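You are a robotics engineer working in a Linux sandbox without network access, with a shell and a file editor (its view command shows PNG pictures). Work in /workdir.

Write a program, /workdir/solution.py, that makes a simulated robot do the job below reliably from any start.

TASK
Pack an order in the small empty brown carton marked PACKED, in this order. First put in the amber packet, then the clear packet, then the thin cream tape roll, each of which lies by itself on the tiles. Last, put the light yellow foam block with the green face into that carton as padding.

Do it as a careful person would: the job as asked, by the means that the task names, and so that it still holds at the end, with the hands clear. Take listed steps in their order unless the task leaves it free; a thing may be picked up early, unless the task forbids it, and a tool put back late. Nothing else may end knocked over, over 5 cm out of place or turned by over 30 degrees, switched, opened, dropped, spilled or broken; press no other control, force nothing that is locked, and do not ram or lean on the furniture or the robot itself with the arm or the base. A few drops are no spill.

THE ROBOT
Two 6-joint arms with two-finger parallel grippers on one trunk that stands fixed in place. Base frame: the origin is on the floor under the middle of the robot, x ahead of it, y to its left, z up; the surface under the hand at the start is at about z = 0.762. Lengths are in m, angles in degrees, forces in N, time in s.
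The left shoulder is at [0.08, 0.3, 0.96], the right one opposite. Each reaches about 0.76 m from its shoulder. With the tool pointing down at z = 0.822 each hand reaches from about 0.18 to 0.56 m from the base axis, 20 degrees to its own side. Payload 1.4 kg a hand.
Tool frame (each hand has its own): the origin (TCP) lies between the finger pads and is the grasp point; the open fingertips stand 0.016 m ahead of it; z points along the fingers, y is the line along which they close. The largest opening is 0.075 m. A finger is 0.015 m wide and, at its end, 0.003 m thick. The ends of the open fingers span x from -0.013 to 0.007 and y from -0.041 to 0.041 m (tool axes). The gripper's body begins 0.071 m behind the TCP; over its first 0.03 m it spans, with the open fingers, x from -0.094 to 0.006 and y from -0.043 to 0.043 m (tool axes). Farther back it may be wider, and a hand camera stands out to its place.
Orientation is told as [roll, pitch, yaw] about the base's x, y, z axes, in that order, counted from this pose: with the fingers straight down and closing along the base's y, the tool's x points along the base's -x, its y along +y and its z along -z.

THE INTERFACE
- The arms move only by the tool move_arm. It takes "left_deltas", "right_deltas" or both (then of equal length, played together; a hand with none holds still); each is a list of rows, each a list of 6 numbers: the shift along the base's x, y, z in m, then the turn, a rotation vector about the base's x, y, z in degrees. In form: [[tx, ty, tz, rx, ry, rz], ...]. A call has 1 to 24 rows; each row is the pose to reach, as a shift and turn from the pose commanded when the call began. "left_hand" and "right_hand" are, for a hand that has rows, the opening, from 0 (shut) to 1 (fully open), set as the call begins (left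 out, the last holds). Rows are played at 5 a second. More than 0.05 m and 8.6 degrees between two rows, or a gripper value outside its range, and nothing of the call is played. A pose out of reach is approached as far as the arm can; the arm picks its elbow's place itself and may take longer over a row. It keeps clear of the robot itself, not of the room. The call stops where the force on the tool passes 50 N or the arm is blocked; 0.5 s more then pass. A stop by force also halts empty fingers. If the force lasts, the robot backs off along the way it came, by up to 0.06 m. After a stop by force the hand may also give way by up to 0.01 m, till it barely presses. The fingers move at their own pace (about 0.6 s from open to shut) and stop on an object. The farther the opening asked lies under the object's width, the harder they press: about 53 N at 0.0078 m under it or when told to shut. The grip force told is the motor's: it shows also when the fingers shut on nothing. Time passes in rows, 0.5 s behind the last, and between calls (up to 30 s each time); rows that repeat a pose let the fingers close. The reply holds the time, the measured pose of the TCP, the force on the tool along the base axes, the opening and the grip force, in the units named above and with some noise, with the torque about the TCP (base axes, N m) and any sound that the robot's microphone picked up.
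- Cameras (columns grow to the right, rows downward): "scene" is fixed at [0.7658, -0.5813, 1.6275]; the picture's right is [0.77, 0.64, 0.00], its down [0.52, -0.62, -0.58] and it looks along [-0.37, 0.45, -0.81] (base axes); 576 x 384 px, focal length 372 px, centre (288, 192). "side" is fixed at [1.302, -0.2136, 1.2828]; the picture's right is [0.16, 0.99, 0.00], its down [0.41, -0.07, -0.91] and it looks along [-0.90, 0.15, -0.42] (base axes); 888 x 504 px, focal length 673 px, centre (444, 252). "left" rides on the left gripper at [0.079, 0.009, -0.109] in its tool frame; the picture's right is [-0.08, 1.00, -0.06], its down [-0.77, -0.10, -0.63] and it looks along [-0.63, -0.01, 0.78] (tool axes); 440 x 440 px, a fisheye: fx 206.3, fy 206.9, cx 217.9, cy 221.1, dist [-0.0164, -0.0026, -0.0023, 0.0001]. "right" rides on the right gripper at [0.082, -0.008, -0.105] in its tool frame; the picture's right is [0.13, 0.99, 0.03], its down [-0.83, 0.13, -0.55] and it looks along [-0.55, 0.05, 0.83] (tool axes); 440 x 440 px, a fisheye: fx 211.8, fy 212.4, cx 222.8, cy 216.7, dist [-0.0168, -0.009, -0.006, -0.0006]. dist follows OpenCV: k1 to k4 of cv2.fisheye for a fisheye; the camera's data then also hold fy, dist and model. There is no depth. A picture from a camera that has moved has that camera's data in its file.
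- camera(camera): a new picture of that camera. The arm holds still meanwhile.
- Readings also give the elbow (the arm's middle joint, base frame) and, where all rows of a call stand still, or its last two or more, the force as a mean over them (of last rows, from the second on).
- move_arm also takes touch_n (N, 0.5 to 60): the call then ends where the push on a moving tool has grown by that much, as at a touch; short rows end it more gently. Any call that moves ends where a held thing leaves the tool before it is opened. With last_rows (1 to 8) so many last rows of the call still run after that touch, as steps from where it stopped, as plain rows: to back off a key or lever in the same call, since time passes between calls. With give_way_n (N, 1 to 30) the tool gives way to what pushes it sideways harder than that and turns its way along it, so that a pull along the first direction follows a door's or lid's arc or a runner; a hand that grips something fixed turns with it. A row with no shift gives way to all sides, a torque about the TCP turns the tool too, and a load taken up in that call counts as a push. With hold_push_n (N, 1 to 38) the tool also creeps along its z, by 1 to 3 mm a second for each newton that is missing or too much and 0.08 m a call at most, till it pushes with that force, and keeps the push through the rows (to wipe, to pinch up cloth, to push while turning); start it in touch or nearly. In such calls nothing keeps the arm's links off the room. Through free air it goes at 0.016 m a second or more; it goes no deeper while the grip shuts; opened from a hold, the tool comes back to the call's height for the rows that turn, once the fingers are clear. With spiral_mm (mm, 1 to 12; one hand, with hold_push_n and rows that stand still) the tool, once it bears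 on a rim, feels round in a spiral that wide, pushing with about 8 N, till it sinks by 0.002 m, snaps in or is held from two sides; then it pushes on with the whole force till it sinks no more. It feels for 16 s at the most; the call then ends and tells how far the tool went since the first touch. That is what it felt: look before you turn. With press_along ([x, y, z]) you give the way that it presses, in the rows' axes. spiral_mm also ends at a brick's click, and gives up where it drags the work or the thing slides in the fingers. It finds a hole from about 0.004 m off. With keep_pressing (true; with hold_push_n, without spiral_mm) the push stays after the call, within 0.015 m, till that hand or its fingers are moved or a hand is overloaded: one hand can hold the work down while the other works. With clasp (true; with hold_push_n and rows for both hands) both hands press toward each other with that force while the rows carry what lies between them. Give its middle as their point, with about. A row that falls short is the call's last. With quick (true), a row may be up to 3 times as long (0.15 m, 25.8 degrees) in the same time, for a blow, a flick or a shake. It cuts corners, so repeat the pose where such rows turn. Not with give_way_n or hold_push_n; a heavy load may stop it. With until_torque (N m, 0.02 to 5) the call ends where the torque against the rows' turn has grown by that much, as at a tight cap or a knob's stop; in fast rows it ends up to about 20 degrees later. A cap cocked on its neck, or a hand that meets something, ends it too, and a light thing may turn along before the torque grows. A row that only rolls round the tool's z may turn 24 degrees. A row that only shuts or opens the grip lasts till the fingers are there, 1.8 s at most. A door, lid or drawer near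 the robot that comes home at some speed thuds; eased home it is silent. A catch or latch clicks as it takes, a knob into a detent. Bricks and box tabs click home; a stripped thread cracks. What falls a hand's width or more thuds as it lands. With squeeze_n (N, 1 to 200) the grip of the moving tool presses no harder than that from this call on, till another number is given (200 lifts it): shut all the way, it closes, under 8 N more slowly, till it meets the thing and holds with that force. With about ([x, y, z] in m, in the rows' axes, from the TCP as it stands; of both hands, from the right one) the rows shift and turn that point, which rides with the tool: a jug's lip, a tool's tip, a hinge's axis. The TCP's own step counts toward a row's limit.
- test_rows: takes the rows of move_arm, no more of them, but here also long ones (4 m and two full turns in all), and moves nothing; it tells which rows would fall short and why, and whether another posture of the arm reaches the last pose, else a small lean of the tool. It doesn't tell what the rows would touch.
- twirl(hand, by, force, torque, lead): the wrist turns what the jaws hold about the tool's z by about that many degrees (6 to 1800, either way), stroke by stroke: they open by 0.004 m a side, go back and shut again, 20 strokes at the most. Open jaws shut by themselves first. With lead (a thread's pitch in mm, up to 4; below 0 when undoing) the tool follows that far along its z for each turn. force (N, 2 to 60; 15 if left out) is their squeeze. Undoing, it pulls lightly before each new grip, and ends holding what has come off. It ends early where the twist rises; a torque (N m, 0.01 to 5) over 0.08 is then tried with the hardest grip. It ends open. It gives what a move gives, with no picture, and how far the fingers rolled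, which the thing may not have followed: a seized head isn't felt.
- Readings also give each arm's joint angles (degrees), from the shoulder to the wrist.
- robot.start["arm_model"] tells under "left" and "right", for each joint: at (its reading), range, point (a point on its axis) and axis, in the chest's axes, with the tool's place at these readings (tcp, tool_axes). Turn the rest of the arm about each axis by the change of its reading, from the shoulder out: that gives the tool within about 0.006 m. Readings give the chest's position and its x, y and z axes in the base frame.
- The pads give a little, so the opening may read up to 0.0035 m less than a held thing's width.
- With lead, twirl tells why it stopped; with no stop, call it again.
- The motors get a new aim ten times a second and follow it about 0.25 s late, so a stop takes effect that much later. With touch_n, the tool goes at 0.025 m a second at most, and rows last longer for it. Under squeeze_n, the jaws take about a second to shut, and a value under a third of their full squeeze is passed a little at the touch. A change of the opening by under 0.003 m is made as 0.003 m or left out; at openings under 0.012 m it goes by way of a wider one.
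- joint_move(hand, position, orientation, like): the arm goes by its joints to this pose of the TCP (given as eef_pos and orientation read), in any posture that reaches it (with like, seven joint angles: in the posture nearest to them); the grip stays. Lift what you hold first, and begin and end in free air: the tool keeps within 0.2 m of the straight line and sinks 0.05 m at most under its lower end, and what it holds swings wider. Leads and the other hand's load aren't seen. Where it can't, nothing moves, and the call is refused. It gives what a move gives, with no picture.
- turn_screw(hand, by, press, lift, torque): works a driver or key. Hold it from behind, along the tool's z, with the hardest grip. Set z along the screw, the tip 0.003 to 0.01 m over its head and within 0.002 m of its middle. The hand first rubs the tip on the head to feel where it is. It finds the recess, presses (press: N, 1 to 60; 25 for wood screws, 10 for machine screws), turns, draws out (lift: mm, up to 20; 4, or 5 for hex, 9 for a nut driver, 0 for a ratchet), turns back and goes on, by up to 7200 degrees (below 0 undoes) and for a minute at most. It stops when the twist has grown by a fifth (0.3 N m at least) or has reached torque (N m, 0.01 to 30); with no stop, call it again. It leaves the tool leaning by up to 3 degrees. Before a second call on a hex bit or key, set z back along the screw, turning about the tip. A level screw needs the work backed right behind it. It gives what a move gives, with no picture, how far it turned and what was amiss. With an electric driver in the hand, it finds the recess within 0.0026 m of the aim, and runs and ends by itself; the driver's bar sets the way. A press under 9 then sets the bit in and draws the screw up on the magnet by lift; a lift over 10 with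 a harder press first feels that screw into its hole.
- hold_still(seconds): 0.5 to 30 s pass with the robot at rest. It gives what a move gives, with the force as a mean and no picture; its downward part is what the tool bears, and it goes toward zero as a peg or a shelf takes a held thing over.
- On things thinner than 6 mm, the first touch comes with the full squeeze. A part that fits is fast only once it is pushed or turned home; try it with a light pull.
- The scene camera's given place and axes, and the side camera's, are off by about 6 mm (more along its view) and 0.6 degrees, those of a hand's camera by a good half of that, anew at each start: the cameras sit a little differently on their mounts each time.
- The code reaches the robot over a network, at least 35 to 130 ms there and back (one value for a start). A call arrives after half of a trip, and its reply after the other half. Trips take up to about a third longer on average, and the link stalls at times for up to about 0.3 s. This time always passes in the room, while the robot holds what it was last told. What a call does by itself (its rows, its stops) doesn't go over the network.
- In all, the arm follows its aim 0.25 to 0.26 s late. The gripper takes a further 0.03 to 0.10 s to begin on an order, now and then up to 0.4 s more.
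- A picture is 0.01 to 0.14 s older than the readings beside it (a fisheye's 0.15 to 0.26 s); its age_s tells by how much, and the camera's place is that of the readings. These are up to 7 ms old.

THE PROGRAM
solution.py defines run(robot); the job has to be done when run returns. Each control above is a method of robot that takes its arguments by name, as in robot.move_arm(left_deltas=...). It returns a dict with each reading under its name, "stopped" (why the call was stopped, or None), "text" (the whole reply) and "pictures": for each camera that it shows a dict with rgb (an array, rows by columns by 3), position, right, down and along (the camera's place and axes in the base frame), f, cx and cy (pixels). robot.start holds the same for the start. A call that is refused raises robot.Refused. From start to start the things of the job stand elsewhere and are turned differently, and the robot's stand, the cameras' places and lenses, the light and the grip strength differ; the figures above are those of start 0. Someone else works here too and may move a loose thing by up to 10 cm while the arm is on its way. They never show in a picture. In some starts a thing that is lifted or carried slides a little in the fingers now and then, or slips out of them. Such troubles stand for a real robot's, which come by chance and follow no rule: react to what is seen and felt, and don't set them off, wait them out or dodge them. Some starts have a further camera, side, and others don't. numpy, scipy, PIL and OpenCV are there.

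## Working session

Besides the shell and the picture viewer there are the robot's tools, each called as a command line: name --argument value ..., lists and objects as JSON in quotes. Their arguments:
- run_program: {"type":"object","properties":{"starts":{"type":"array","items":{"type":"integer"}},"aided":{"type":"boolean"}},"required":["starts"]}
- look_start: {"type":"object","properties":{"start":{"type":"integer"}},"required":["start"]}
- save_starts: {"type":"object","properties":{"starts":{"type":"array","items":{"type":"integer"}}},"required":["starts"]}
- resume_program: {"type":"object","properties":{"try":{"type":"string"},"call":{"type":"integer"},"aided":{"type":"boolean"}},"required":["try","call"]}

Start 0 reads:
t: 0.0
left_eef_pos: [0.3964, 0.3002, 0.8842]
left_orientation: [-0.4, 0.2, 0.0]
left_ft_force: [-1.0, -0.2, 0.9]
left_torque: [-0.04, -0.02, -0.02]
left_grip_width: 0.075
left_grasp_force: 0.1
left_joint angles: [-0.2, 26.8, 0.0, 93.3, 60.0, 89.6, -0.3]
left_elbow: [0.199, 0.301, 1.1961]
right_eef_pos: [0.3965, -0.3025, 0.8841]
right_orientation: [-0.4, 0.1, 0.0]
right_ft_force: [0.8, -0.9, 0.0]
right_torque: [0.01, -0.01, 0.0]
right_grip_width: 0.075
right_grasp_force: 0.0
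right_joint angles: [-0.2, 26.8, 0.0, 93.4, 59.9, 90.4, -0.3]
right_elbow: [0.199, -0.301, 1.1959]
chest position: [-0.0, 0.0, 0.96]
chest axes: [[1.0, 0.0, 0.0], [0.0, 1.0, 0.0], [0.0, 0.0, 1.0]]
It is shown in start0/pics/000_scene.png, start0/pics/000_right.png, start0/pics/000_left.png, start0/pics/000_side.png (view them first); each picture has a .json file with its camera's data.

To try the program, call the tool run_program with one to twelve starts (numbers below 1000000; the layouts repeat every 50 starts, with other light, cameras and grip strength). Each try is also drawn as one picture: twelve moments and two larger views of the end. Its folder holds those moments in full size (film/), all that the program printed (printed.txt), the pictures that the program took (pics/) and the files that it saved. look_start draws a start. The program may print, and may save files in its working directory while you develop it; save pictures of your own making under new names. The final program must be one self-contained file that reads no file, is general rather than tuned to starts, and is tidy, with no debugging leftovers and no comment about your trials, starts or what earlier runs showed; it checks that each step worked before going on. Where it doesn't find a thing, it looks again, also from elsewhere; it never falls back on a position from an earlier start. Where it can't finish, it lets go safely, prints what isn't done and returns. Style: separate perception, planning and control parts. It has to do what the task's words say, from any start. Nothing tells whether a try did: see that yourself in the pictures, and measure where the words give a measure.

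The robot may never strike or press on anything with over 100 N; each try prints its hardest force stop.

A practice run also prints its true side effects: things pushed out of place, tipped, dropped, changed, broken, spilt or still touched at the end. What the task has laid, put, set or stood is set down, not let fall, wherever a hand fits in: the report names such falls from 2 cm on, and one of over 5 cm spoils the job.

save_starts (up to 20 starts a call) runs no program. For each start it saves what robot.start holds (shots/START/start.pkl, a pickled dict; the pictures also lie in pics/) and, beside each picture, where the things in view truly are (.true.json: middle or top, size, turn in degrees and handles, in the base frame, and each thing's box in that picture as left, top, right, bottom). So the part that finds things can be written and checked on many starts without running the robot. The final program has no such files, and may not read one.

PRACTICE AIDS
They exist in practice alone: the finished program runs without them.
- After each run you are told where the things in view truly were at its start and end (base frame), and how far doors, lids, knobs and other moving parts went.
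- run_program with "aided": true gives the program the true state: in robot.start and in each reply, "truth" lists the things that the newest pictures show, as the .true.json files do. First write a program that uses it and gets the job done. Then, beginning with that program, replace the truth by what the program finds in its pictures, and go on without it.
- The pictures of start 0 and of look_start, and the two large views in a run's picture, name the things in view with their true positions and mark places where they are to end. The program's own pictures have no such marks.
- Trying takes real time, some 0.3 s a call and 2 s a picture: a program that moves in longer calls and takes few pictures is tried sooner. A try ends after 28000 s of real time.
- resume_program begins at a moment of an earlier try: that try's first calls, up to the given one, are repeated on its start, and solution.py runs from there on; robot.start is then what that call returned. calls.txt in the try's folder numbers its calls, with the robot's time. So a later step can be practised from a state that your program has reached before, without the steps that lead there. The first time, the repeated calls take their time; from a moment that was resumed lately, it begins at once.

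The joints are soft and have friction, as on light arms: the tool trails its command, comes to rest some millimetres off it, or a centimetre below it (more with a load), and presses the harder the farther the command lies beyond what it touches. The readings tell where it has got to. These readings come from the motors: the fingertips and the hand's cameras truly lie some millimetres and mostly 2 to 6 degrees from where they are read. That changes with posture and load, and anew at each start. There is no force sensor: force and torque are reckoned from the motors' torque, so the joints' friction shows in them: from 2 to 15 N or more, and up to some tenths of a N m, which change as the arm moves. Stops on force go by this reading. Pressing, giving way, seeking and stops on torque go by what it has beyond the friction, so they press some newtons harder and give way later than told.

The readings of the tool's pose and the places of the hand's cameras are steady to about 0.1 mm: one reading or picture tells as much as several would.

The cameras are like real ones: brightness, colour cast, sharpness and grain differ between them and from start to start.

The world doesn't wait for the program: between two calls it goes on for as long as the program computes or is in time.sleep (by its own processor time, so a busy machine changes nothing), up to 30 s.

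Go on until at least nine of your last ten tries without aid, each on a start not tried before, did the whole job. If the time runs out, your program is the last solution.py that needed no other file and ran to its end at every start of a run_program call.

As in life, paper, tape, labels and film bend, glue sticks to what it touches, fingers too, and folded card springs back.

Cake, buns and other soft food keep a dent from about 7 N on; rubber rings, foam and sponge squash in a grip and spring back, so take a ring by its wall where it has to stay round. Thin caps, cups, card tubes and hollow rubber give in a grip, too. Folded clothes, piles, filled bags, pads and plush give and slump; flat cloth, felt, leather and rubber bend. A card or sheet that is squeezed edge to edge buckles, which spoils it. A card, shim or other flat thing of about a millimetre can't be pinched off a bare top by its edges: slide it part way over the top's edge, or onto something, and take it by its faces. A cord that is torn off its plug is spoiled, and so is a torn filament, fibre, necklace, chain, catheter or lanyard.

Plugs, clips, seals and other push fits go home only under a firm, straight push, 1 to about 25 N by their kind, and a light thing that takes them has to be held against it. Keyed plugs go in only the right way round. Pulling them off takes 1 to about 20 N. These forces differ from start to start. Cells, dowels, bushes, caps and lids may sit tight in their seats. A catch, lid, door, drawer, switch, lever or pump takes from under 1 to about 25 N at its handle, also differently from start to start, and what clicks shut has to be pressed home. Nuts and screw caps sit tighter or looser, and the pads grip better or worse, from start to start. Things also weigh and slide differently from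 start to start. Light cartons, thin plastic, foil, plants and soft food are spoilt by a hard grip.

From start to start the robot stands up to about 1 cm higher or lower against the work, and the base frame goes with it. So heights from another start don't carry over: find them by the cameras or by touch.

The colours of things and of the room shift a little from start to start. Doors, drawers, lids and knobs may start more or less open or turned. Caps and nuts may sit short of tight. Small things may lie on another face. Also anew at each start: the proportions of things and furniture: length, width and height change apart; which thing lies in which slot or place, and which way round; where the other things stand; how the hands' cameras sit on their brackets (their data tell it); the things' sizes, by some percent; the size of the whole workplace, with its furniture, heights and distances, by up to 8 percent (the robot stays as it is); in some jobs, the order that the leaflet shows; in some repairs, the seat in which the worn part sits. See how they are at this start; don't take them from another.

```bash
cd /workdir; ls -laR . | head -50; cat start0/pics/*.json; nproc; free -g; python3 -V; pip list 2>/dev/null
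```

```text
.:
total 16
drwxr-xr-x  4 agent agent 4096 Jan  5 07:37 .
drwxr-xr-x 22 root  root  4096 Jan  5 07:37 ..
drwxr-xr-x  2 agent agent 4096 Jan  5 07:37 pics
drwxr-xr-x  3 agent agent 4096 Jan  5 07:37 start0

./pics:
total 8
drwxr-xr-x 2 agent agent 4096 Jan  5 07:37 .
drwxr-xr-x 4 agent agent 4096 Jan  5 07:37 ..

./start0:
total 12
drwxr-xr-x 3 agent agent 4096 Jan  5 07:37 .
drwxr-xr-x 4 agent agent 4096 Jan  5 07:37 ..
drwxr-xr-x 2 agent agent 4096 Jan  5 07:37 pics

./start0/pics:
total 1360
drwxr-xr-x 2 agent agent   4096 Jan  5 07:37 .
drwxr-xr-x 3 agent agent   4096 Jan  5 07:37 ..
-rw-r--r-- 1 agent agent    276 Jan  1  1970 000_left.json
-rw-r--r-- 1 agent agent 261673 Jan  1  1970 000_left.png
-rw-r--r-- 1 agent agent    275 Jan  1  1970 000_right.json
-rw-r--r-- 1 agent agent 247317 Jan  1  1970 000_right.png
-rw-r--r-- 1 agent agent    196 Jan  1  1970 000_scene.json
-rw-r--r-- 1 agent agent 329506 Jan  1  1970 000_scene.png
-rw-r--r-- 1 agent agent    197 Jan  1  1970 000_side.json
-rw-r--r-- 1 agent agent 521124 Jan  1  1970 000_side.png
{"position": [0.3188, 0.3096, 0.9922], "right": [0.0803, 0.9957, 0.0476], "down": [0.7763, -0.0924, 0.6235], "along": [0.6252, -0.013, -0.7804], "f": 206.3, "cx": 217.9, "cy": 221.1, "fy": 206.9, "dist": [-0.0164, -0.0026, -0.0023, 0.0001], "model": "fisheye", "age_s": 0.239}{"position": [0.3133, -0.3086, 0.9902], "right": [-0.134, 0.9905, -0.0315], "down": [0.8277, 0.1294, 0.546], "along": [0.5449, 0.0471, -0.8372], "f": 211.8, "cx": 222.8, "cy": 216.7, "fy": 212.4, "dist": [-0.0168, -0.009, -0.006, -0.0006], "model": "fisheye", "age_s": 0.206}{"position": [0.7658, -0.5813, 1.6275], "right": [0.7685, 0.6398, 0.0], "down": [0.5194, -0.6238, -0.584], "along": [-0.3737, 0.4488, -0.8117], "f": 372.3, "cx": 288.0, "cy":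 192.0, "age_s": 0.09}{"position": [1.302, -0.2136, 1.2828], "right": [0.1638, 0.9865, 0.0], "down": [0.4147, -0.0689, -0.9074], "along": [-0.8951, 0.1486, -0.4203], "f": 673.0, "cx": 444.0, "cy": 252.0, "age_s": 0.088}2
               total        used        free      shared  buff/cache   available
Mem:               3           0           3           0           0           3
Swap:              0           0           0
Python 3.13.15
```

View /workdir/start0/pics/000_scene.png

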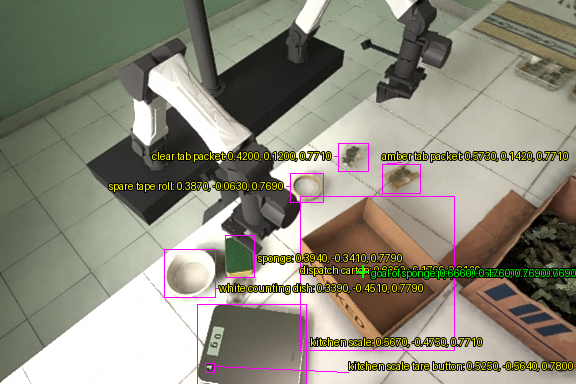

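View /workdir/start0/pics/000_side.png

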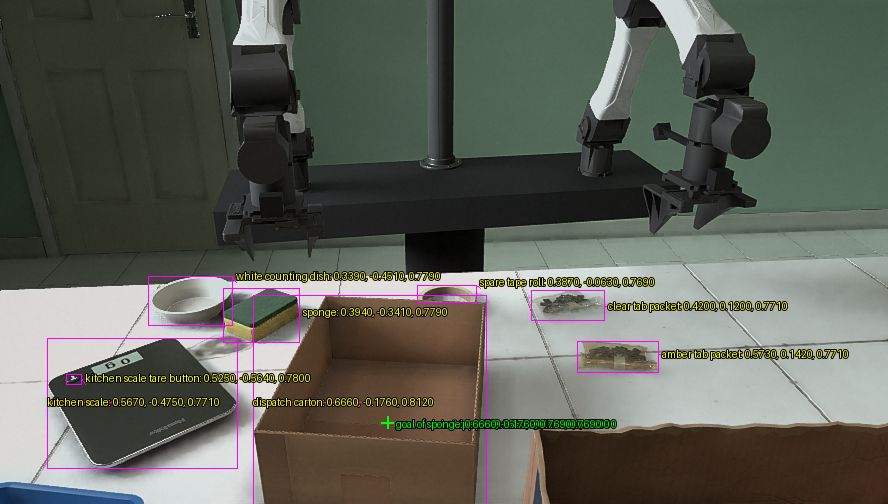

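View /workdir/start0/pics/000_left.png

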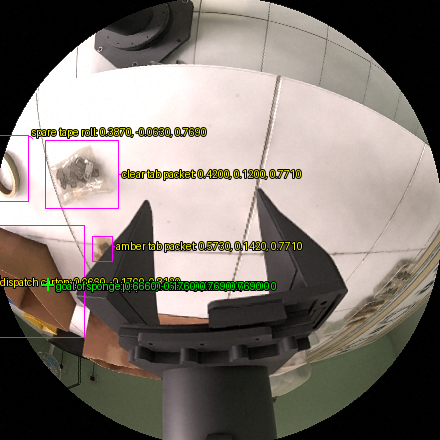

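View /workdir/start0/pics/000_right.png

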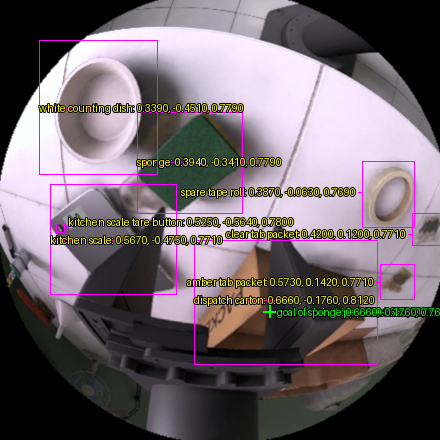

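save_starts --starts '[0,1,2,3,4,5,6,7,8,9,10,11,12,13,14,15,16,17,18,19]'

```text
shots/0: start.pkl, pics/000_scene.true.json, pics/000_right.true.json, pics/000_left.true.json, pics/000_side.true.json
shots/1: start.pkl, pics/000_scene.true.json, pics/000_right.true.json, pics/000_left.true.json, pics/000_side.true.json
shots/2: start.pkl, pics/000_scene.true.json, pics/000_right.true.json, pics/000_left.true.json, pics/000_side.true.json
shots/3: start.pkl, pics/000_scene.true.json, pics/000_right.true.json, pics/000_left.true.json, pics/000_side.true.json
shots/4: start.pkl, pics/000_scene.true.json, pics/000_right.true.json, pics/000_left.true.json, pics/000_side.true.json
shots/5: start.pkl, pics/000_scene.true.json, pics/000_right.true.json, pics/000_left.true.json, pics/000_side.true.json
shots/6: start.pkl, pics/000_scene.true.json, pics/000_right.true.json, pics/000_left.true.json, pics/000_side.true.json
shots/7: start.pkl, pics/000_scene.true.json, pics/000_right.true.json, pics/000_left.true.json, pics/000_side.true.json
shots/8: start.pkl, pics/000_scene.true.json, pics/000_right.true.json, pics/000_left.true.json, pics/000_side.true.json
shots/9: start.pkl, pics/000_scene.true.json, pics/000_right.true.json, pics/000_left.true.json, pics/000_side.true.json
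shots/10: start.pkl, pics/000_scene.true.json, pics/000_right.true.json, pics/000_left.true.json, pics/000_side.true.json
shots/11: start.pkl, pics/000_scene.true.json, pics/000_right.true.json, pics/000_left.true.json, pics/000_side.true.json
shots/12: start.pkl, pics/000_scene.true.json, pics/000_right.true.json, pics/000_left.true.json, pics/000_side.true.json
shots/13: start.pkl, pics/000_scene.true.json, pics/000_right.true.json, pics/000_left.true.json, pics/000_side.true.json
shots/14: start.pkl, pics/000_scene.true.json, pics/000_right.true.json, pics/000_left.true.json, pics/000_side.true.json
shots/15: start.pkl, pics/000_scene.true.json, pics/000_right.true.json, pics/000_left.true.json, pics/000_side.true.json
shots/16: start.pkl, pics/000_scene.true.json, pics/000_right.true.json, pics/000_left.true.json, pics/000_side.true.json
shots/17: start.pkl, pics/000_scene.true.json, pics/000_right.true.json, pics/000_left.true.json, pics/000_side.true.json
shots/18: start.pkl, pics/000_scene.true.json, pics/000_right.true.json, pics/000_left.true.json, pics/000_side.true.json
shots/19: start.pkl, pics/000_scene.true.json, pics/000_right.true.json, pics/000_left.true.json, pics/000_side.true.json
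```

```bash
cd /workdir; ls -R shots | head -40; cat shots/0/pics/*scene*.true.json; python3 -c "
import numpy, scipy, cv2, PIL; print(numpy.__version__, scipy.__version__, cv2.__version__, PIL.__version__)"; python3 -c "help('modules')" 2>/dev/null | tail -80; which gcc g++ cc clang
```

```text
shots:
0
1
10
11
12
13
14
15
16
17
18
19
2
3
4
5
6
7
8
9

shots/0:
pics
start.pkl

shots/0/pics:
000_left.json
000_left.png
000_left.true.json
000_right.json
000_right.png
000_right.true.json
000_scene.json
000_scene.png
000_scene.true.json
000_side.json
000_side.png
000_side.true.json

{"time_s": 0.0, "things": [{"name": "amber tab packet", "centre": [0.573, 0.142, 0.771], "size": [0.1, 0.066, 0.017], "yaw": -108.0, "tilt": 0, "foot_top_z": [0.762, 0.779], "box": [382, 164, 420, 193]}, {"name": "dispatch carton", "centre": [0.666, -0.176, 0.812], "size": [0.27, 0.21, 0.1], "yaw": -15.0, "tilt": 0, "foot_top_z": [0.762, 0.862], "box": [300, 196, 454, 350]}, {"name": "clear tab packet", "centre": [0.42, 0.12, 0.771], "size": [0.1, 0.066, 0.017], "yaw": -78.0, "tilt": 0, "foot_top_z": [0.762, 0.779], "box": [338, 143, 368, 171]}, {"name": "spare tape roll", "centre": [0.387, -0.063, 0.769], "size": [0.093, 0.093, 0.014], "yaw": -75.0, "tilt": 0, "foot_top_z": [0.762, 0.776], "box": [290, 173, 323, 202]}, {"name": "sponge", "centre": [0.394, -0.341, 0.779], "corners": [[0.448, -0.349, 0.766], [0.381, -0.289, 0.766], [0.341, -0.334, 0.78], [0.408, -0.394, 0.792]], "top_z": 0.794, "box": [225, 235, 254, 277]}, {"name": "white counting dish", "centre": [0.339, -0.451, 0.779], "size": [0.121, 0.118, 0.033], "yaw": -46.0, "tilt": 0, "foot_top_z": [0.762, 0.795], "box": [164, 249, 215, 297]}, {"name": "kitchen scale", "centre": [0.567, -0.475, 0.771], "size": [0.165, 0.213, 0.017], "yaw":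 -58.0, "tilt": 0, "foot_top_z": [0.762, 0.779], "box": [197, 304, 306, 384]}, {"name": "kitchen scale tare button", "centre": [0.525, -0.564, 0.78], "handles": [[0.525, -0.564, 0.782]], "moves": "slides", "axis": [0.0, 0.0, -1.0], "now": -0.0, "shut_open": [0.0, 0.002], "box": [205, 363, 214, 372]}]}2.3.5 1.16.1 4.12.0 12.3.0
__future__          _string             fileinput           resource
__hello__           _strptime           fnmatch             rlcompleter
__phello__          _struct             fractions           robot_link
_abc                _suggestions        fsspec              runpy
_aix_support        _symtable           ftplib              sched
_android_support    _sysconfig          functools           scipy
_apple_support      _sysconfigdata__linux_x86_64-linux-gnu gc                  secrets
_ast                _testbuffer         genericpath         select
_asyncio            _testcapi           getopt              selectors
_bisect             _testclinic         getpass             shelve
_blake2             _testclinic_limited gettext             shlex
_bz2                _testexternalinspection glfw                shutil
_codecs             _testimportmultiple glob                signal
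_codecs_cn          _testinternalcapi   graphlib            site
_codecs_hk          _testlimitedcapi    grp                 smtplib
_codecs_iso2022     _testmultiphase     gzip                socket
_codecs_jp          _testsinglephase    hashlib             socketserver
_codecs_kr          _thread             heapq               sqlite3
_codecs_tw          _threading_local    hmac                sre_compile
_collections        _tokenize           html                sre_constants
_collections_abc    _tracemalloc        http                sre_parse
_colorize           _typing             idlelib             ssl
_compat_pickle      _uuid               imaplib             stat
_compression        _warnings           importlib           statistics
_contextvars        _weakref            importlib_resources string
_csv                _weakrefset         inspect             stringprep
_ctypes             _xxtestfuzz         io                  struct
_ctypes_test        _zoneinfo           ipaddress           subprocess
_curses             abc                 itertools           symtable
_curses_panel       absl                json                sys
_datetime           antigravity         keyword             sysconfig
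_dbm                argparse            linecache           syslog
_decimal            array               locale              tabnanny
_elementtree        ast                 logging             tarfile
_functools          asyncio             lzma                tempfile
_gdbm               atexit              mailbox             termios
_hashlib            base64              marshal             test
_heapq              bdb                 math                textwrap
_imp                binascii            mimetypes           this
_interpchannels     bisect              mmap                threading
_interpqueues       builtins            modulefinder        time
_interpreters       bz2                 mujoco              timeit
_io                 cProfile            multiprocessing     tkinter
_ios_support        calendar            netrc               token
_json               cmath               ntpath              tokenize
_locale             cmd                 nturl2path          tomllib
_lsprof             code                numbers             trace
_lzma               codecs              numpy               traceback
_markupbase         codeop              opcode              tracemalloc
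_md5                collections         operator            tty
_multibytecodec     colorsys            optparse            turtle
_multiprocessing    compileall          os                  turtledemo
_opcode             concurrent          pathlib             types
_opcode_metadata    configparser        pdb                 typing
_operator           contextlib          pickle              typing_extensions
_osx_support        contextvars         pickletools         unicodedata
_pickle             copy                pkgutil             unittest
_posixshmem         copyreg             platform            urllib
_posixsubprocess    csv                 plistlib            uuid
_py_abc             ctypes              poplib              venv
_pydatetime         curses              posix               warnings
_pydecimal          cv2                 posixpath           wave
_pyio               dataclasses         pprint              weakref
_pylong             datetime            profile             webbrowser
_pyrepl             dbm                 pstats              wsgiref
_queue              decimal             pty                 xml
_random             difflib             pwd                 xmlrpc
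_sha1               dis                 py_compile          xxlimited
_sha2               doctest             pyclbr              xxlimited_35
_sha3               email               pydoc               xxsubtype
_signal             encodings           pydoc_data          zipapp
_sitebuiltins       ensurepip           pyexpat             zipfile
_socket             enum                queue               zipimport
_sqlite3            errno               quopri              zipp
_sre                etils               random              zlib
_ssl                faulthandler        re                  zoneinfo

Enter any module name to get more help.  Or, type "modules spam" to search
for modules whose name or summary contain the string "spam".
which: no gcc in (/usr/local/sbin:/usr/local/bin:/usr/sbin:/usr/bin:/sbin:/bin)
which: no g++ in (/usr/local/sbin:/usr/local/bin:/usr/sbin:/usr/bin:/sbin:/bin)
which: no cc in (/usr/local/sbin:/usr/local/bin:/usr/sbin:/usr/bin:/sbin:/bin)
which: no clang in (/usr/local/sbin:/usr/local/bin:/usr/sbin:/usr/bin:/sbin:/bin)
```

```bash
cd /workdir; mkdir -p dev; cat > dev/summ.py <<'E'
import json,glob,pickle,sys,os
def truth(s):
    T={}
    for f in sorted(glob.glob(f'/workdir/shots/{s}/pics/*.true.json')):
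        for t in json.load(open(f))['things']: T[t['name']]=t
    return T
if __name__=='__main__':
  for s in sorted(int(x) for x in os.listdir('/workdir/shots')):
    T=truth(s)
    print('---',s)
    for n,t in sorted(T.items()):
        if 'tare' in n: continue
        print('  ',n,{k:v for k,v in t.items() if k not in('name','box')})
E
python3 dev/summ.py | cut -c1-230 | head -90; python3 -c "
import pickle
d=pickle.load(open('shots/0/start.pkl','rb'))
for k,v in d.items():
    if k=='pictures':
        for c,p in v.items(): print(c,{a:(b if a!='rgb' else b.shape) for a,b in p.items()})
    else: print(k,v)
"
```

```text
--- 0
   amber tab packet {'centre': [0.573, 0.142, 0.771], 'size': [0.1, 0.066, 0.017], 'yaw': -108.0, 'tilt': 0, 'foot_top_z': [0.762, 0.779]}
   clear tab packet {'centre': [0.42, 0.12, 0.771], 'size': [0.1, 0.066, 0.017], 'yaw': -78.0, 'tilt': 0, 'foot_top_z': [0.762, 0.779]}
   dispatch carton {'centre': [0.666, -0.176, 0.812], 'size': [0.27, 0.21, 0.1], 'yaw': -15.0, 'tilt': 0, 'foot_top_z': [0.762, 0.862]}
   kitchen scale {'centre': [0.567, -0.475, 0.771], 'size': [0.165, 0.213, 0.017], 'yaw': -58.0, 'tilt': 0, 'foot_top_z': [0.762, 0.779]}
   spare tape roll {'centre': [0.387, -0.063, 0.769], 'size': [0.093, 0.093, 0.014], 'yaw': -75.0, 'tilt': 0, 'foot_top_z': [0.762, 0.776]}
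   sponge {'centre': [0.394, -0.341, 0.779], 'corners': [[0.448, -0.349, 0.766], [0.381, -0.289, 0.766], [0.341, -0.334, 0.78], [0.408, -0.394, 0.792]], 'top_z': 0.794}
   white counting dish {'centre': [0.339, -0.451, 0.779], 'size': [0.121, 0.118, 0.033], 'yaw': -46.0, 'tilt': 0, 'foot_top_z': [0.762, 0.795]}
--- 1
   amber tab packet {'centre': [0.567, 0.228, 0.774], 'size': [0.1, 0.066, 0.017], 'yaw': -109.0, 'tilt': 0, 'foot_top_z': [0.766, 0.783]}
   carton flap {'centre': [0.824, 0.237, 0.768], 'moves': 'turns', 'axis': [0.09, 1.0, 0.0], 'pivot': [0.878, 0.406, 0.768], 'now': -0.1, 'shut_open': [0.0, 80.0]}
   clear tab packet {'centre': [0.398, 0.19, 0.774], 'size': [0.1, 0.066, 0.017], 'yaw': -97.0, 'tilt': 0, 'foot_top_z': [0.766, 0.783]}
   dispatch carton {'centre': [0.643, -0.028, 0.816], 'size': [0.27, 0.21, 0.1], 'yaw': -21.0, 'tilt': 0, 'foot_top_z': [0.766, 0.866]}
   kitchen scale {'centre': [0.611, -0.466, 0.774], 'size': [0.165, 0.236, 0.018], 'yaw': -37.0, 'tilt': 0, 'foot_top_z': [0.766, 0.783]}
   spare tape roll {'centre': [0.384, 0.007, 0.773], 'size': [0.093, 0.093, 0.014], 'yaw': -79.0, 'tilt': 0, 'foot_top_z': [0.766, 0.78]}
   sponge {'centre': [0.405, -0.143, 0.782], 'corners': [[0.451, -0.172, 0.769], [0.414, -0.09, 0.795], [0.359, -0.115, 0.769], [0.397, -0.196, 0.769]], 'top_z': 0.797}
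   white counting dish {'centre': [0.345, -0.436, 0.782], 'size': [0.122, 0.119, 0.032], 'yaw': -107.0, 'tilt': 0, 'foot_top_z': [0.766, 0.798]}
--- 2
   amber tab packet {'centre': [0.518, 0.248, 0.764], 'size': [0.1, 0.066, 0.017], 'yaw': -96.0, 'tilt': 0, 'foot_top_z': [0.755, 0.772]}
   carton flap {'centre': [0.796, 0.283, 0.757], 'moves': 'turns', 'axis': [-0.02, 1.0, 0.0], 'pivot': [0.83, 0.457, 0.758], 'now': -0.1, 'shut_open': [0.0, 80.0]}
   clear tab packet {'centre': [0.381, 0.173, 0.764], 'size': [0.1, 0.066, 0.017], 'yaw': -74.0, 'tilt': 0, 'foot_top_z': [0.755, 0.772]}
   dispatch carton {'centre': [0.672, -0.076, 0.805], 'size': [0.27, 0.21, 0.1], 'yaw': -15.0, 'tilt': 0, 'foot_top_z': [0.755, 0.855]}
   kitchen scale {'centre': [0.67, -0.433, 0.765], 'size': [0.161, 0.213, 0.019], 'yaw': -132.0, 'tilt': 0, 'foot_top_z': [0.755, 0.774]}
   spare tape roll {'centre': [0.388, 0.005, 0.762], 'size': [0.093, 0.093, 0.014], 'yaw': -84.0, 'tilt': 0, 'foot_top_z': [0.755, 0.769]}
   sponge {'centre': [0.409, -0.133, 0.771], 'corners': [[0.458, -0.112, 0.784], [0.408, -0.079, 0.758], [0.359, -0.155, 0.758], [0.41, -0.187, 0.772]], 'top_z': 0.787}
   white counting dish {'centre': [0.435, -0.48, 0.772], 'size': [0.124, 0.121, 0.033], 'yaw': -77.0, 'tilt': 0, 'foot_top_z': [0.755, 0.788]}
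--- 3
   amber tab packet {'centre': [0.491, 0.107, 0.767], 'size': [0.1, 0.066, 0.017], 'yaw': -109.0, 'tilt': 0, 'foot_top_z': [0.758, 0.775]}
   carton flap {'centre': [0.769, 0.114, 0.76], 'moves': 'turns', 'axis': [0.14, 0.99, 0.0], 'pivot': [0.832, 0.281, 0.761], 'now': -0.1, 'shut_open': [0.0, 80.0]}
   clear tab packet {'centre': [0.341, 0.084, 0.767], 'size': [0.1, 0.066, 0.017], 'yaw': -80.0, 'tilt': 0, 'foot_top_z': [0.758, 0.775]}
   dispatch carton {'centre': [0.557, -0.173, 0.808], 'size': [0.27, 0.21, 0.1], 'yaw': 85.0, 'tilt': 0, 'foot_top_z': [0.758, 0.858]}
   kitchen scale {'centre': [0.526, -0.489, 0.767], 'size': [0.179, 0.211, 0.017], 'yaw': -65.0, 'tilt': 0, 'foot_top_z': [0.758, 0.775]}
   spare tape roll {'centre': [0.325, -0.092, 0.765], 'size': [0.093, 0.093, 0.014], 'yaw': -103.0, 'tilt': 0, 'foot_top_z': [0.758, 0.772]}
   sponge {'centre': [0.335, -0.374, 0.774], 'corners': [[0.362, -0.42, 0.775], [0.367, -0.331, 0.787], [0.307, -0.328, 0.761], [0.303, -0.417, 0.761]], 'top_z': 0.79}
   white counting dish {'centre': [0.241, -0.538, 0.774], 'size': [0.119, 0.116, 0.032], 'yaw': -146.0, 'tilt': 0, 'foot_top_z': [0.758, 0.79]}
--- 4
   amber tab packet {'centre': [0.531, 0.191, 0.775], 'size': [0.1, 0.066, 0.017], 'yaw': -100.0, 'tilt': 0, 'foot_top_z': [0.766, 0.783]}
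   carton flap {'centre': [0.813, 0.192, 0.768], 'moves': 'turns', 'axis': [0.14, 0.99, 0.0], 'pivot': [0.876, 0.359, 0.769], 'now': -0.1, 'shut_open': [0.0, 80.0]}
   clear tab packet {'centre': [0.389, 0.157, 0.775], 'size': [0.1, 0.066, 0.017], 'yaw': -95.0, 'tilt': 0, 'foot_top_z': [0.766, 0.783]}
   dispatch carton {'centre': [0.589, -0.065, 0.816], 'size': [0.27, 0.21, 0.1], 'yaw': -119.0, 'tilt': 0, 'foot_top_z': [0.766, 0.866]}
   kitchen scale {'centre': [0.613, -0.495, 0.775], 'size': [0.159, 0.205, 0.017], 'yaw': -99.0, 'tilt': 0, 'foot_top_z': [0.766, 0.783]}
   spare tape roll {'centre': [0.367, -0.001, 0.773], 'size': [0.093, 0.093, 0.014], 'yaw': -75.0, 'tilt': 0, 'foot_top_z': [0.766, 0.78]}
   sponge {'centre': [0.368, -0.254, 0.783], 'corners': [[0.421, -0.257, 0.783], [0.391, -0.206, 0.769], [0.314, -0.252, 0.769], [0.345, -0.303, 0.769]], 'top_z': 0.798}
   white counting dish {'centre': [0.298, -0.467, 0.783], 'size': [0.118, 0.115, 0.033], 'yaw': -105.0, 'tilt': 0, 'foot_top_z': [0.766, 0.799]}
--- 5
   amber tab packet {'centre': [0.527, 0.15, 0.776], 'size': [0.1, 0.066, 0.017], 'yaw': -88.0, 'tilt': 0, 'foot_top_z': [0.768, 0.785]}
   carton flap {'centre': [0.807, 0.163, 0.77], 'moves': 'turns', 'axis': [0.11, 0.99, 0.0], 'pivot': [0.866, 0.331, 0.77], 'now': -0.1, 'shut_open': [0.0, 80.0]}
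   clear tab packet {'centre': [0.388, 0.117, 0.776], 'size': [0.1, 0.066, 0.017], 'yaw': -77.0, 'tilt': 0, 'foot_top_z': [0.768, 0.785]}
   dispatch carton {'centre': [0.608, -0.13, 0.818], 'size': [0.27, 0.21, 0.1], 'yaw': -90.0, 'tilt': 0, 'foot_top_z': [0.768, 0.868]}
   kitchen scale {'centre': [0.632, -0.528, 0.777], 'size': [0.175, 0.203, 0.019], 'yaw': -31.0, 'tilt': 0, 'foot_top_z': [0.768, 0.787]}
   spare tape roll {'centre': [0.366, -0.051, 0.775], 'size': [0.093, 0.093, 0.014], 'yaw': -85.0, 'tilt': 0, 'foot_top_z': [0.768, 0.782]}
   sponge {'centre': [0.375, -0.315, 0.784], 'corners': [[0.428, -0.309, 0.771], [0.349, -0.268, 0.771], [0.321, -0.321, 0.771], [0.4, -0.362, 0.785]], 'top_z': 0.799}
   white counting dish {'centre': [0.316, -0.491, 0.784], 'size': [0.121, 0.118, 0.033], 'yaw': -134.0, 'tilt': 0, 'foot_top_z': [0.768, 0.8]}
--- 6
   amber tab packet {'centre': [0.52, 0.105, 0.765], 'size': [0.1, 0.066, 0.017], 'yaw': -112.0, 'tilt': 0, 'foot_top_z': [0.756, 0.773]}
   clear tab packet {'centre': [0.378, 0.079, 0.765], 'size': [0.1, 0.066, 0.017], 'yaw': -81.0, 'tilt': 0, 'foot_top_z': [0.756, 0.773]}
   dispatch carton {'centre': [0.629, -0.175, 0.806], 'size': [0.27, 0.21, 0.1], 'yaw': 94.0, 'tilt': 0, 'foot_top_z': [0.756, 0.856]}
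   kitchen scale {'centre': [0.526, -0.527, 0.765], 'size': [0.169, 0.216, 0.017], 'yaw': -92.0, 'tilt': 0, 'foot_top_z': [0.756, 0.773]}
   spare tape roll {'centre': [0.351, -0.078, 0.763], 'size': [0.093, 0.093, 0.014], 'yaw': -77.0, 'tilt': 0, 'foot_top_z': [0.756, 0.77]}
   sponge {'centre': [0.344, -0.279, 0.772], 'corners': [[0.397, -0.29, 0.773], [0.374, -0.234, 0.759], [0.291, -0.268, 0.759], [0.314, -0.323, 0.759]], 'top_z': 0.788}
   white counting dish {'centre': [0.293, -0.465, 0.772], 'size': [0.124, 0.121, 0.031], 'yaw': -101.0, 'tilt': 0, 'foot_top_z': [0.756, 0.787]}
--- 7
   amber tab packet {'centre': [0.572, 0.124, 0.768], 'size': [0.1, 0.066, 0.017], 'yaw': -89.0, 'tilt': 0, 'foot_top_z': [0.759, 0.776]}
   clear tab packet {'centre': [0.396, 0.111, 0.768], 'size': [0.1, 0.066, 0.017], 'yaw': -95.0, 'tilt': 0, 'foot_top_z': [0.759, 0.776]}
   dispatch carton {'centre': [0.593, -0.128, 0.809], 'size': [0.27, 0.21, 0.1], 'yaw': 132.0, 'tilt': 0, 'foot_top_z': [0.759, 0.859]}
   kitchen scale {'centre': [0.52, -0.536, 0.769], 'size': [0.183, 0.23, 0.019], 'yaw': -42.0, 'tilt': 0, 'foot_top_z': [0.759, 0.778]}
   spare tape roll {'centre': [0.351, -0.064, 0.766], 'size': [0.093, 0.093, 0.014], 'yaw': -116.0, 'tilt': 0, 'foot_top_z': [0.759, 0.773]}
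   sponge {'centre': [0.32, -0.315, 0.775], 'corners': [[0.365, -0.345, 0.762], [0.33, -0.262, 0.762], [0.275, -0.286, 0.762], [0.31, -0.368, 0.788]], 'top_z': 0.791}
   white counting dish {'centre': [0.283, -0.501, 0.775], 'size': [0.121, 0.118, 0.032], 'yaw': -153.0, 'tilt': 0, 'foot_top_z': [0.759, 0.791]}
--- 8
   amber tab packet {'centre': [0.59, 0.145, 0.777], 'size': [0.1, 0.066, 0.017], 'yaw': -82.0, 'tilt': 0, 'foot_top_z': [0.768, 0.785]}
   clear tab packet {'centre': [0.413, 0.12, 0.777], 'size': [0.1, 0.066, 0.017], 'yaw': -78.0, 'tilt': 0, 'foot_top_z': [0.768, 0.785]}
   dispatch carton {'centre': [0.605, -0.084, 0.818], 'size': [0.27, 0.21, 0.1], 'yaw': 82.0, 'tilt': 0, 'foot_top_z': [0.768, 0.868]}
   hand magnet {'centre': [0.626, -0.681, 0.846], 'size': [0.077, 0.061, 0.155], 'yaw': -56.0, 'tilt': 0, 'foot_top_z': [0.768, 0.923]}
   kitchen scale {'centre': [0.62, -0.534, 0.777], 'size': [0.169, 0.22, 0.018], 'yaw': -77.0, 'tilt': 0, 'foot_top_z': [0.768, 0.786]}
   spare tape roll {'centre': [0.378, -0.065, 0.775], 'size': [0.093, 0.093, 0.014], 'yaw': -96.0, 'tilt': 0, 'foot_top_z': [0.768, 0.782]}
   sponge {'centre': [0.35, -0.164, 0.784], 'corners': [[0.403, -0.152, 0.771], [0.319, -0.12, 0.797], [0.298, -0.176, 0.771], [0.382, -0.208, 0.771]], 'top_z': 0.8}
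   white counting dish {'centre': [0.289, -0.477, 0.784], 'size': [0.123, 0.12, 0.031], 'yaw': -49.0, 'tilt': 0, 'foot_top_z': [0.768, 0.799]}
   yellow magnet release bar {'centre': [0.626, -0.681, 0.86], 'handles': [[0.626, -0.681, 0.865]], 'moves': 'slides', 'axis': [0.0, 0.0, 1.0], 'now': -0.0, 'shut_open': [0.0, 0.032]}
--- 9
   amber tab packet {'centre': [0.554, 0.131, 0.777], 'size': [0.1, 0.066, 0.017], 'yaw': -81.0, 'tilt': 0, 'foot_top_z': [0.769, 0.786]}
   clear tab packet {'centre': [0.396, 0.115, 0.777], 'size': [0.1, 0.066, 0.017], 'yaw': -90.0, 'tilt': 0, 'foot_top_z': [0.769, 0.786]}
   dispatch carton {'centre': [0.612, -0.148, 0.819], 'size': [0.27, 0.21, 0.1], 'yaw': 144.0, 'tilt': 0, 'foot_top_z': [0.769, 0.869]}
   kitchen scale {'centre': [0.578, -0.477, 0.778], 'size': [0.163, 0.231, 0.018], 'yaw': -140.0, 'tilt': 0, 'foot_top_z': [0.769, 0.787]}
   spare tape roll {'centre': [0.359, -0.054, 0.776], 'size': [0.093, 0.093, 0.014], 'yaw': -97.0, 'tilt': 0, 'foot_top_z': [0.769, 0.783]}
   sponge {'centre': [0.374, -0.353, 0.785], 'corners': [[0.421, -0.327, 0.786], [0.367, -0.3, 0.772], [0.327, -0.38, 0.772], [0.381, -0.407, 0.772]], 'top_z': 0.801}
   white counting dish {'centre': [0.391, -0.511, 0.785], 'size': [0.116, 0.113, 0.033], 'yaw': -59.0, 'tilt': 0, 'foot_top_z': [0.769, 0.801]}
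--- 10
   amber tab packet {'centre': [0.537, 0.089, 0.764], 'size': [0.1, 0.066, 0.017], 'yaw': -103.0, 'tilt': 0, 'foot_top_z': [0.756, 0.773]}
   clear tab packet {'centre': [0.363, 0.063, 0.764], 'size': [0.1, 0.066, 0.017], 'yaw': -95.0, 'tilt': 0, 'foot_top_z': [0.756, 0.773]}
stopped None
text t: 0.0
left_eef_pos: [0.3964, 0.3002, 0.8842]
left_orientation: [-0.4, 0.2, 0.0]
left_ft_force: [-1.0, -0.2, 0.9]
left_torque: [-0.04, -0.02, -0.02]
left_grip_width: 0.075
left_grasp_force: 0.1
left_joint angles: [-0.2, 26.8, 0.0, 93.3, 60.0, 89.6, -0.3]
left_elbow: [0.199, 0.301, 1.1961]
right_eef_pos: [0.3965, -0.3025, 0.8841]
right_orientation: [-0.4, 0.1, 0.0]
right_ft_force: [0.8, -0.9, 0.0]
right_torque: [0.01, -0.01, 0.0]
right_grip_width: 0.075
right_grasp_force: 0.0
right_joint angles: [-0.2, 26.8, 0.0, 93.4, 59.9, 90.4, -0.3]
right_elbow: [0.199, -0.301, 1.1959]
chest position: [-0.0, 0.0, 0.96]
chest axes: [[1.0, 0.0, 0.0], [0.0, 1.0, 0.0], [0.0, 0.0, 1.0]]
t 0.0
left_eef_pos [0.3964, 0.3002, 0.8842]
left_orientation [-0.4, 0.2, 0.0]
left_ft_force [-1.0, -0.2, 0.9]
left_torque [-0.04, -0.02, -0.02]
left_grip_width 0.075
left_grasp_force 0.1
left_joint angles [-0.2, 26.8, 0.0, 93.3, 60.0, 89.6, -0.3]
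left_elbow [0.199, 0.301, 1.1961]
right_eef_pos [0.3965, -0.3025, 0.8841]
right_orientation [-0.4, 0.1, 0.0]
right_ft_force [0.8, -0.9, 0.0]
right_torque [0.01, -0.01, 0.0]
right_grip_width 0.075
right_grasp_force 0.0
right_joint angles [-0.2, 26.8, 0.0, 93.4, 59.9, 90.4, -0.3]
right_elbow [0.199, -0.301, 1.1959]
chest position [-0.0, 0.0, 0.96]
chest axes [[1.0, 0.0, 0.0], [0.0, 1.0, 0.0], [0.0, 0.0, 1.0]]
scene {'position': array([ 0.7658, -0.5813,  1.6275]), 'right': array([0.7685, 0.6398, 0.    ]), 'down': array([ 0.5194, -0.6238, -0.584 ]), 'along': array([-0.3737,  0.4488, -0.8117]), 'f': 372.3, 'cx': 288.0, 'cy': 192.0, 'age_s': 0.09, 'rgb': (384, 576, 3)}
right {'position': array([ 0.3133, -0.3086,  0.9902]), 'right': array([-0.134 ,  0.9905, -0.0315]), 'down': array([0.8277, 0.1294, 0.546 ]), 'along': array([ 0.5449,  0.0471, -0.8372]), 'f': 211.8, 'cx': 222.8, 'cy': 216.7, 'fy': 212.4, 'dist': array([-0.0168, -0.009 , -0.006 , -0.0006]), 'model': 'fisheye', 'age_s': 0.206, 'rgb': (440, 440, 3)}
left {'position': array([0.3188, 0.3096, 0.9922]), 'right': array([0.0803, 0.9957, 0.0476]), 'down': array([ 0.7763, -0.0924,  0.6235]), 'along': array([ 0.6252, -0.013 , -0.7804]), 'f': 206.3, 'cx': 217.9, 'cy': 221.1, 'fy': 206.9, 'dist': array([-0.0164, -0.0026, -0.0023,  0.0001]), 'model': 'fisheye', 'age_s': 0.239, 'rgb': (440, 440, 3)}
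side {'position': array([ 1.302 , -0.2136,  1.2828]), 'right': array([0.1638, 0.9865, 0.    ]), 'down': array([ 0.4147, -0.0689, -0.9074]), 'along': array([-0.8951,  0.1486, -0.4203]), 'f': 673.0, 'cx': 444.0, 'cy': 252.0, 'age_s': 0.088, 'rgb': (504, 888, 3)}
arm_model {'left': {'at': [-0.23, 26.82, 0.0, 93.33, 60.03, 89.58, -0.27], 'range': [[-148.0, 173.0], [-88.0, 118.0], [0.0, 0.0], [2.0, 175.0], [-88.0, 88.0], [2.0, 178.0], [-118.0, 118.0]], 'point': [[0.06, 0.3, -0.0409], [0.08, 0.3001, 0.0], [0.08, 0.3001, 0.0], [0.1991, 0.3005, 0.2356], [0.4411, 0.3015, 0.1644], [0.4804, 0.3017, 0.0903], [0.4408, 0.3013, 0.0551]], 'axis': [[0.0, 0.0, -1.0], [-0.004, 1.0, 0.0], [0.0, 0.0, 0.0], [-0.004, 1.0, 0.0], [-0.004, 1.0, 0.0], [1.0, 0.004, -0.0031], [0.003, 0.0073, 1.0]], 'slides': [False, False, False, False, False, False, False], 'tcp': [0.3964, 0.3003, -0.0757], 'tool_axes': [[-1.0, 0.0007, 0.003], [0.0007, 1.0, -0.0073], [-0.003, -0.0073, -1.0]]}, 'right': {'at': [-0.23, 26.79, 0.0, 93.37, 59.92, 90.38, -0.27], 'range': [[-148.0, 173.0], [-88.0, 118.0], [0.0, 0.0], [2.0, 175.0], [-88.0, 88.0], [2.0, 178.0], [-118.0, 118.0]], 'point': [[0.06, -0.3, -0.0409], [0.08, -0.3001, 0.0], [0.08, -0.3001, 0.0], [0.199, -0.3005, 0.2357], [0.441, -0.3015, 0.1645], [0.4804, -0.3017, 0.0904], [0.4408, -0.3017, 0.0552]], 'axis': [[0.0, 0.0, 1.0], [0.0039, 1.0, 0.0], [0.0, 0.0, 0.0], [0.0039, 1.0, 0.0], [0.0039, 1.0, 0.0], [-1.0, 0.0039, 0.0014], [-0.0015, -0.0066, -1.0]], 'slides': [False, False, False, False, False, False, False], 'tcp': [0.3966, -0.3026, -0.0758], 'tool_axes': [[-1.0, -0.0007, 0.0015], [-0.0007, 1.0, -0.0066], [-0.0015, -0.0066, -1.0]]}}
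```

```bash
cd /workdir; python3 -c "
from PIL import Image
for k in range(2):
    M=Image.new('RGB',(576*3,384*3))
    for i in range(9):
        M.paste(Image.open(f'shots/{k*9+i}/pics/000_scene.png'),((i%3)*576,(i//3)*384))
    M.save(f'dev/m{k}.png')
"
```

```text
(no output)
```

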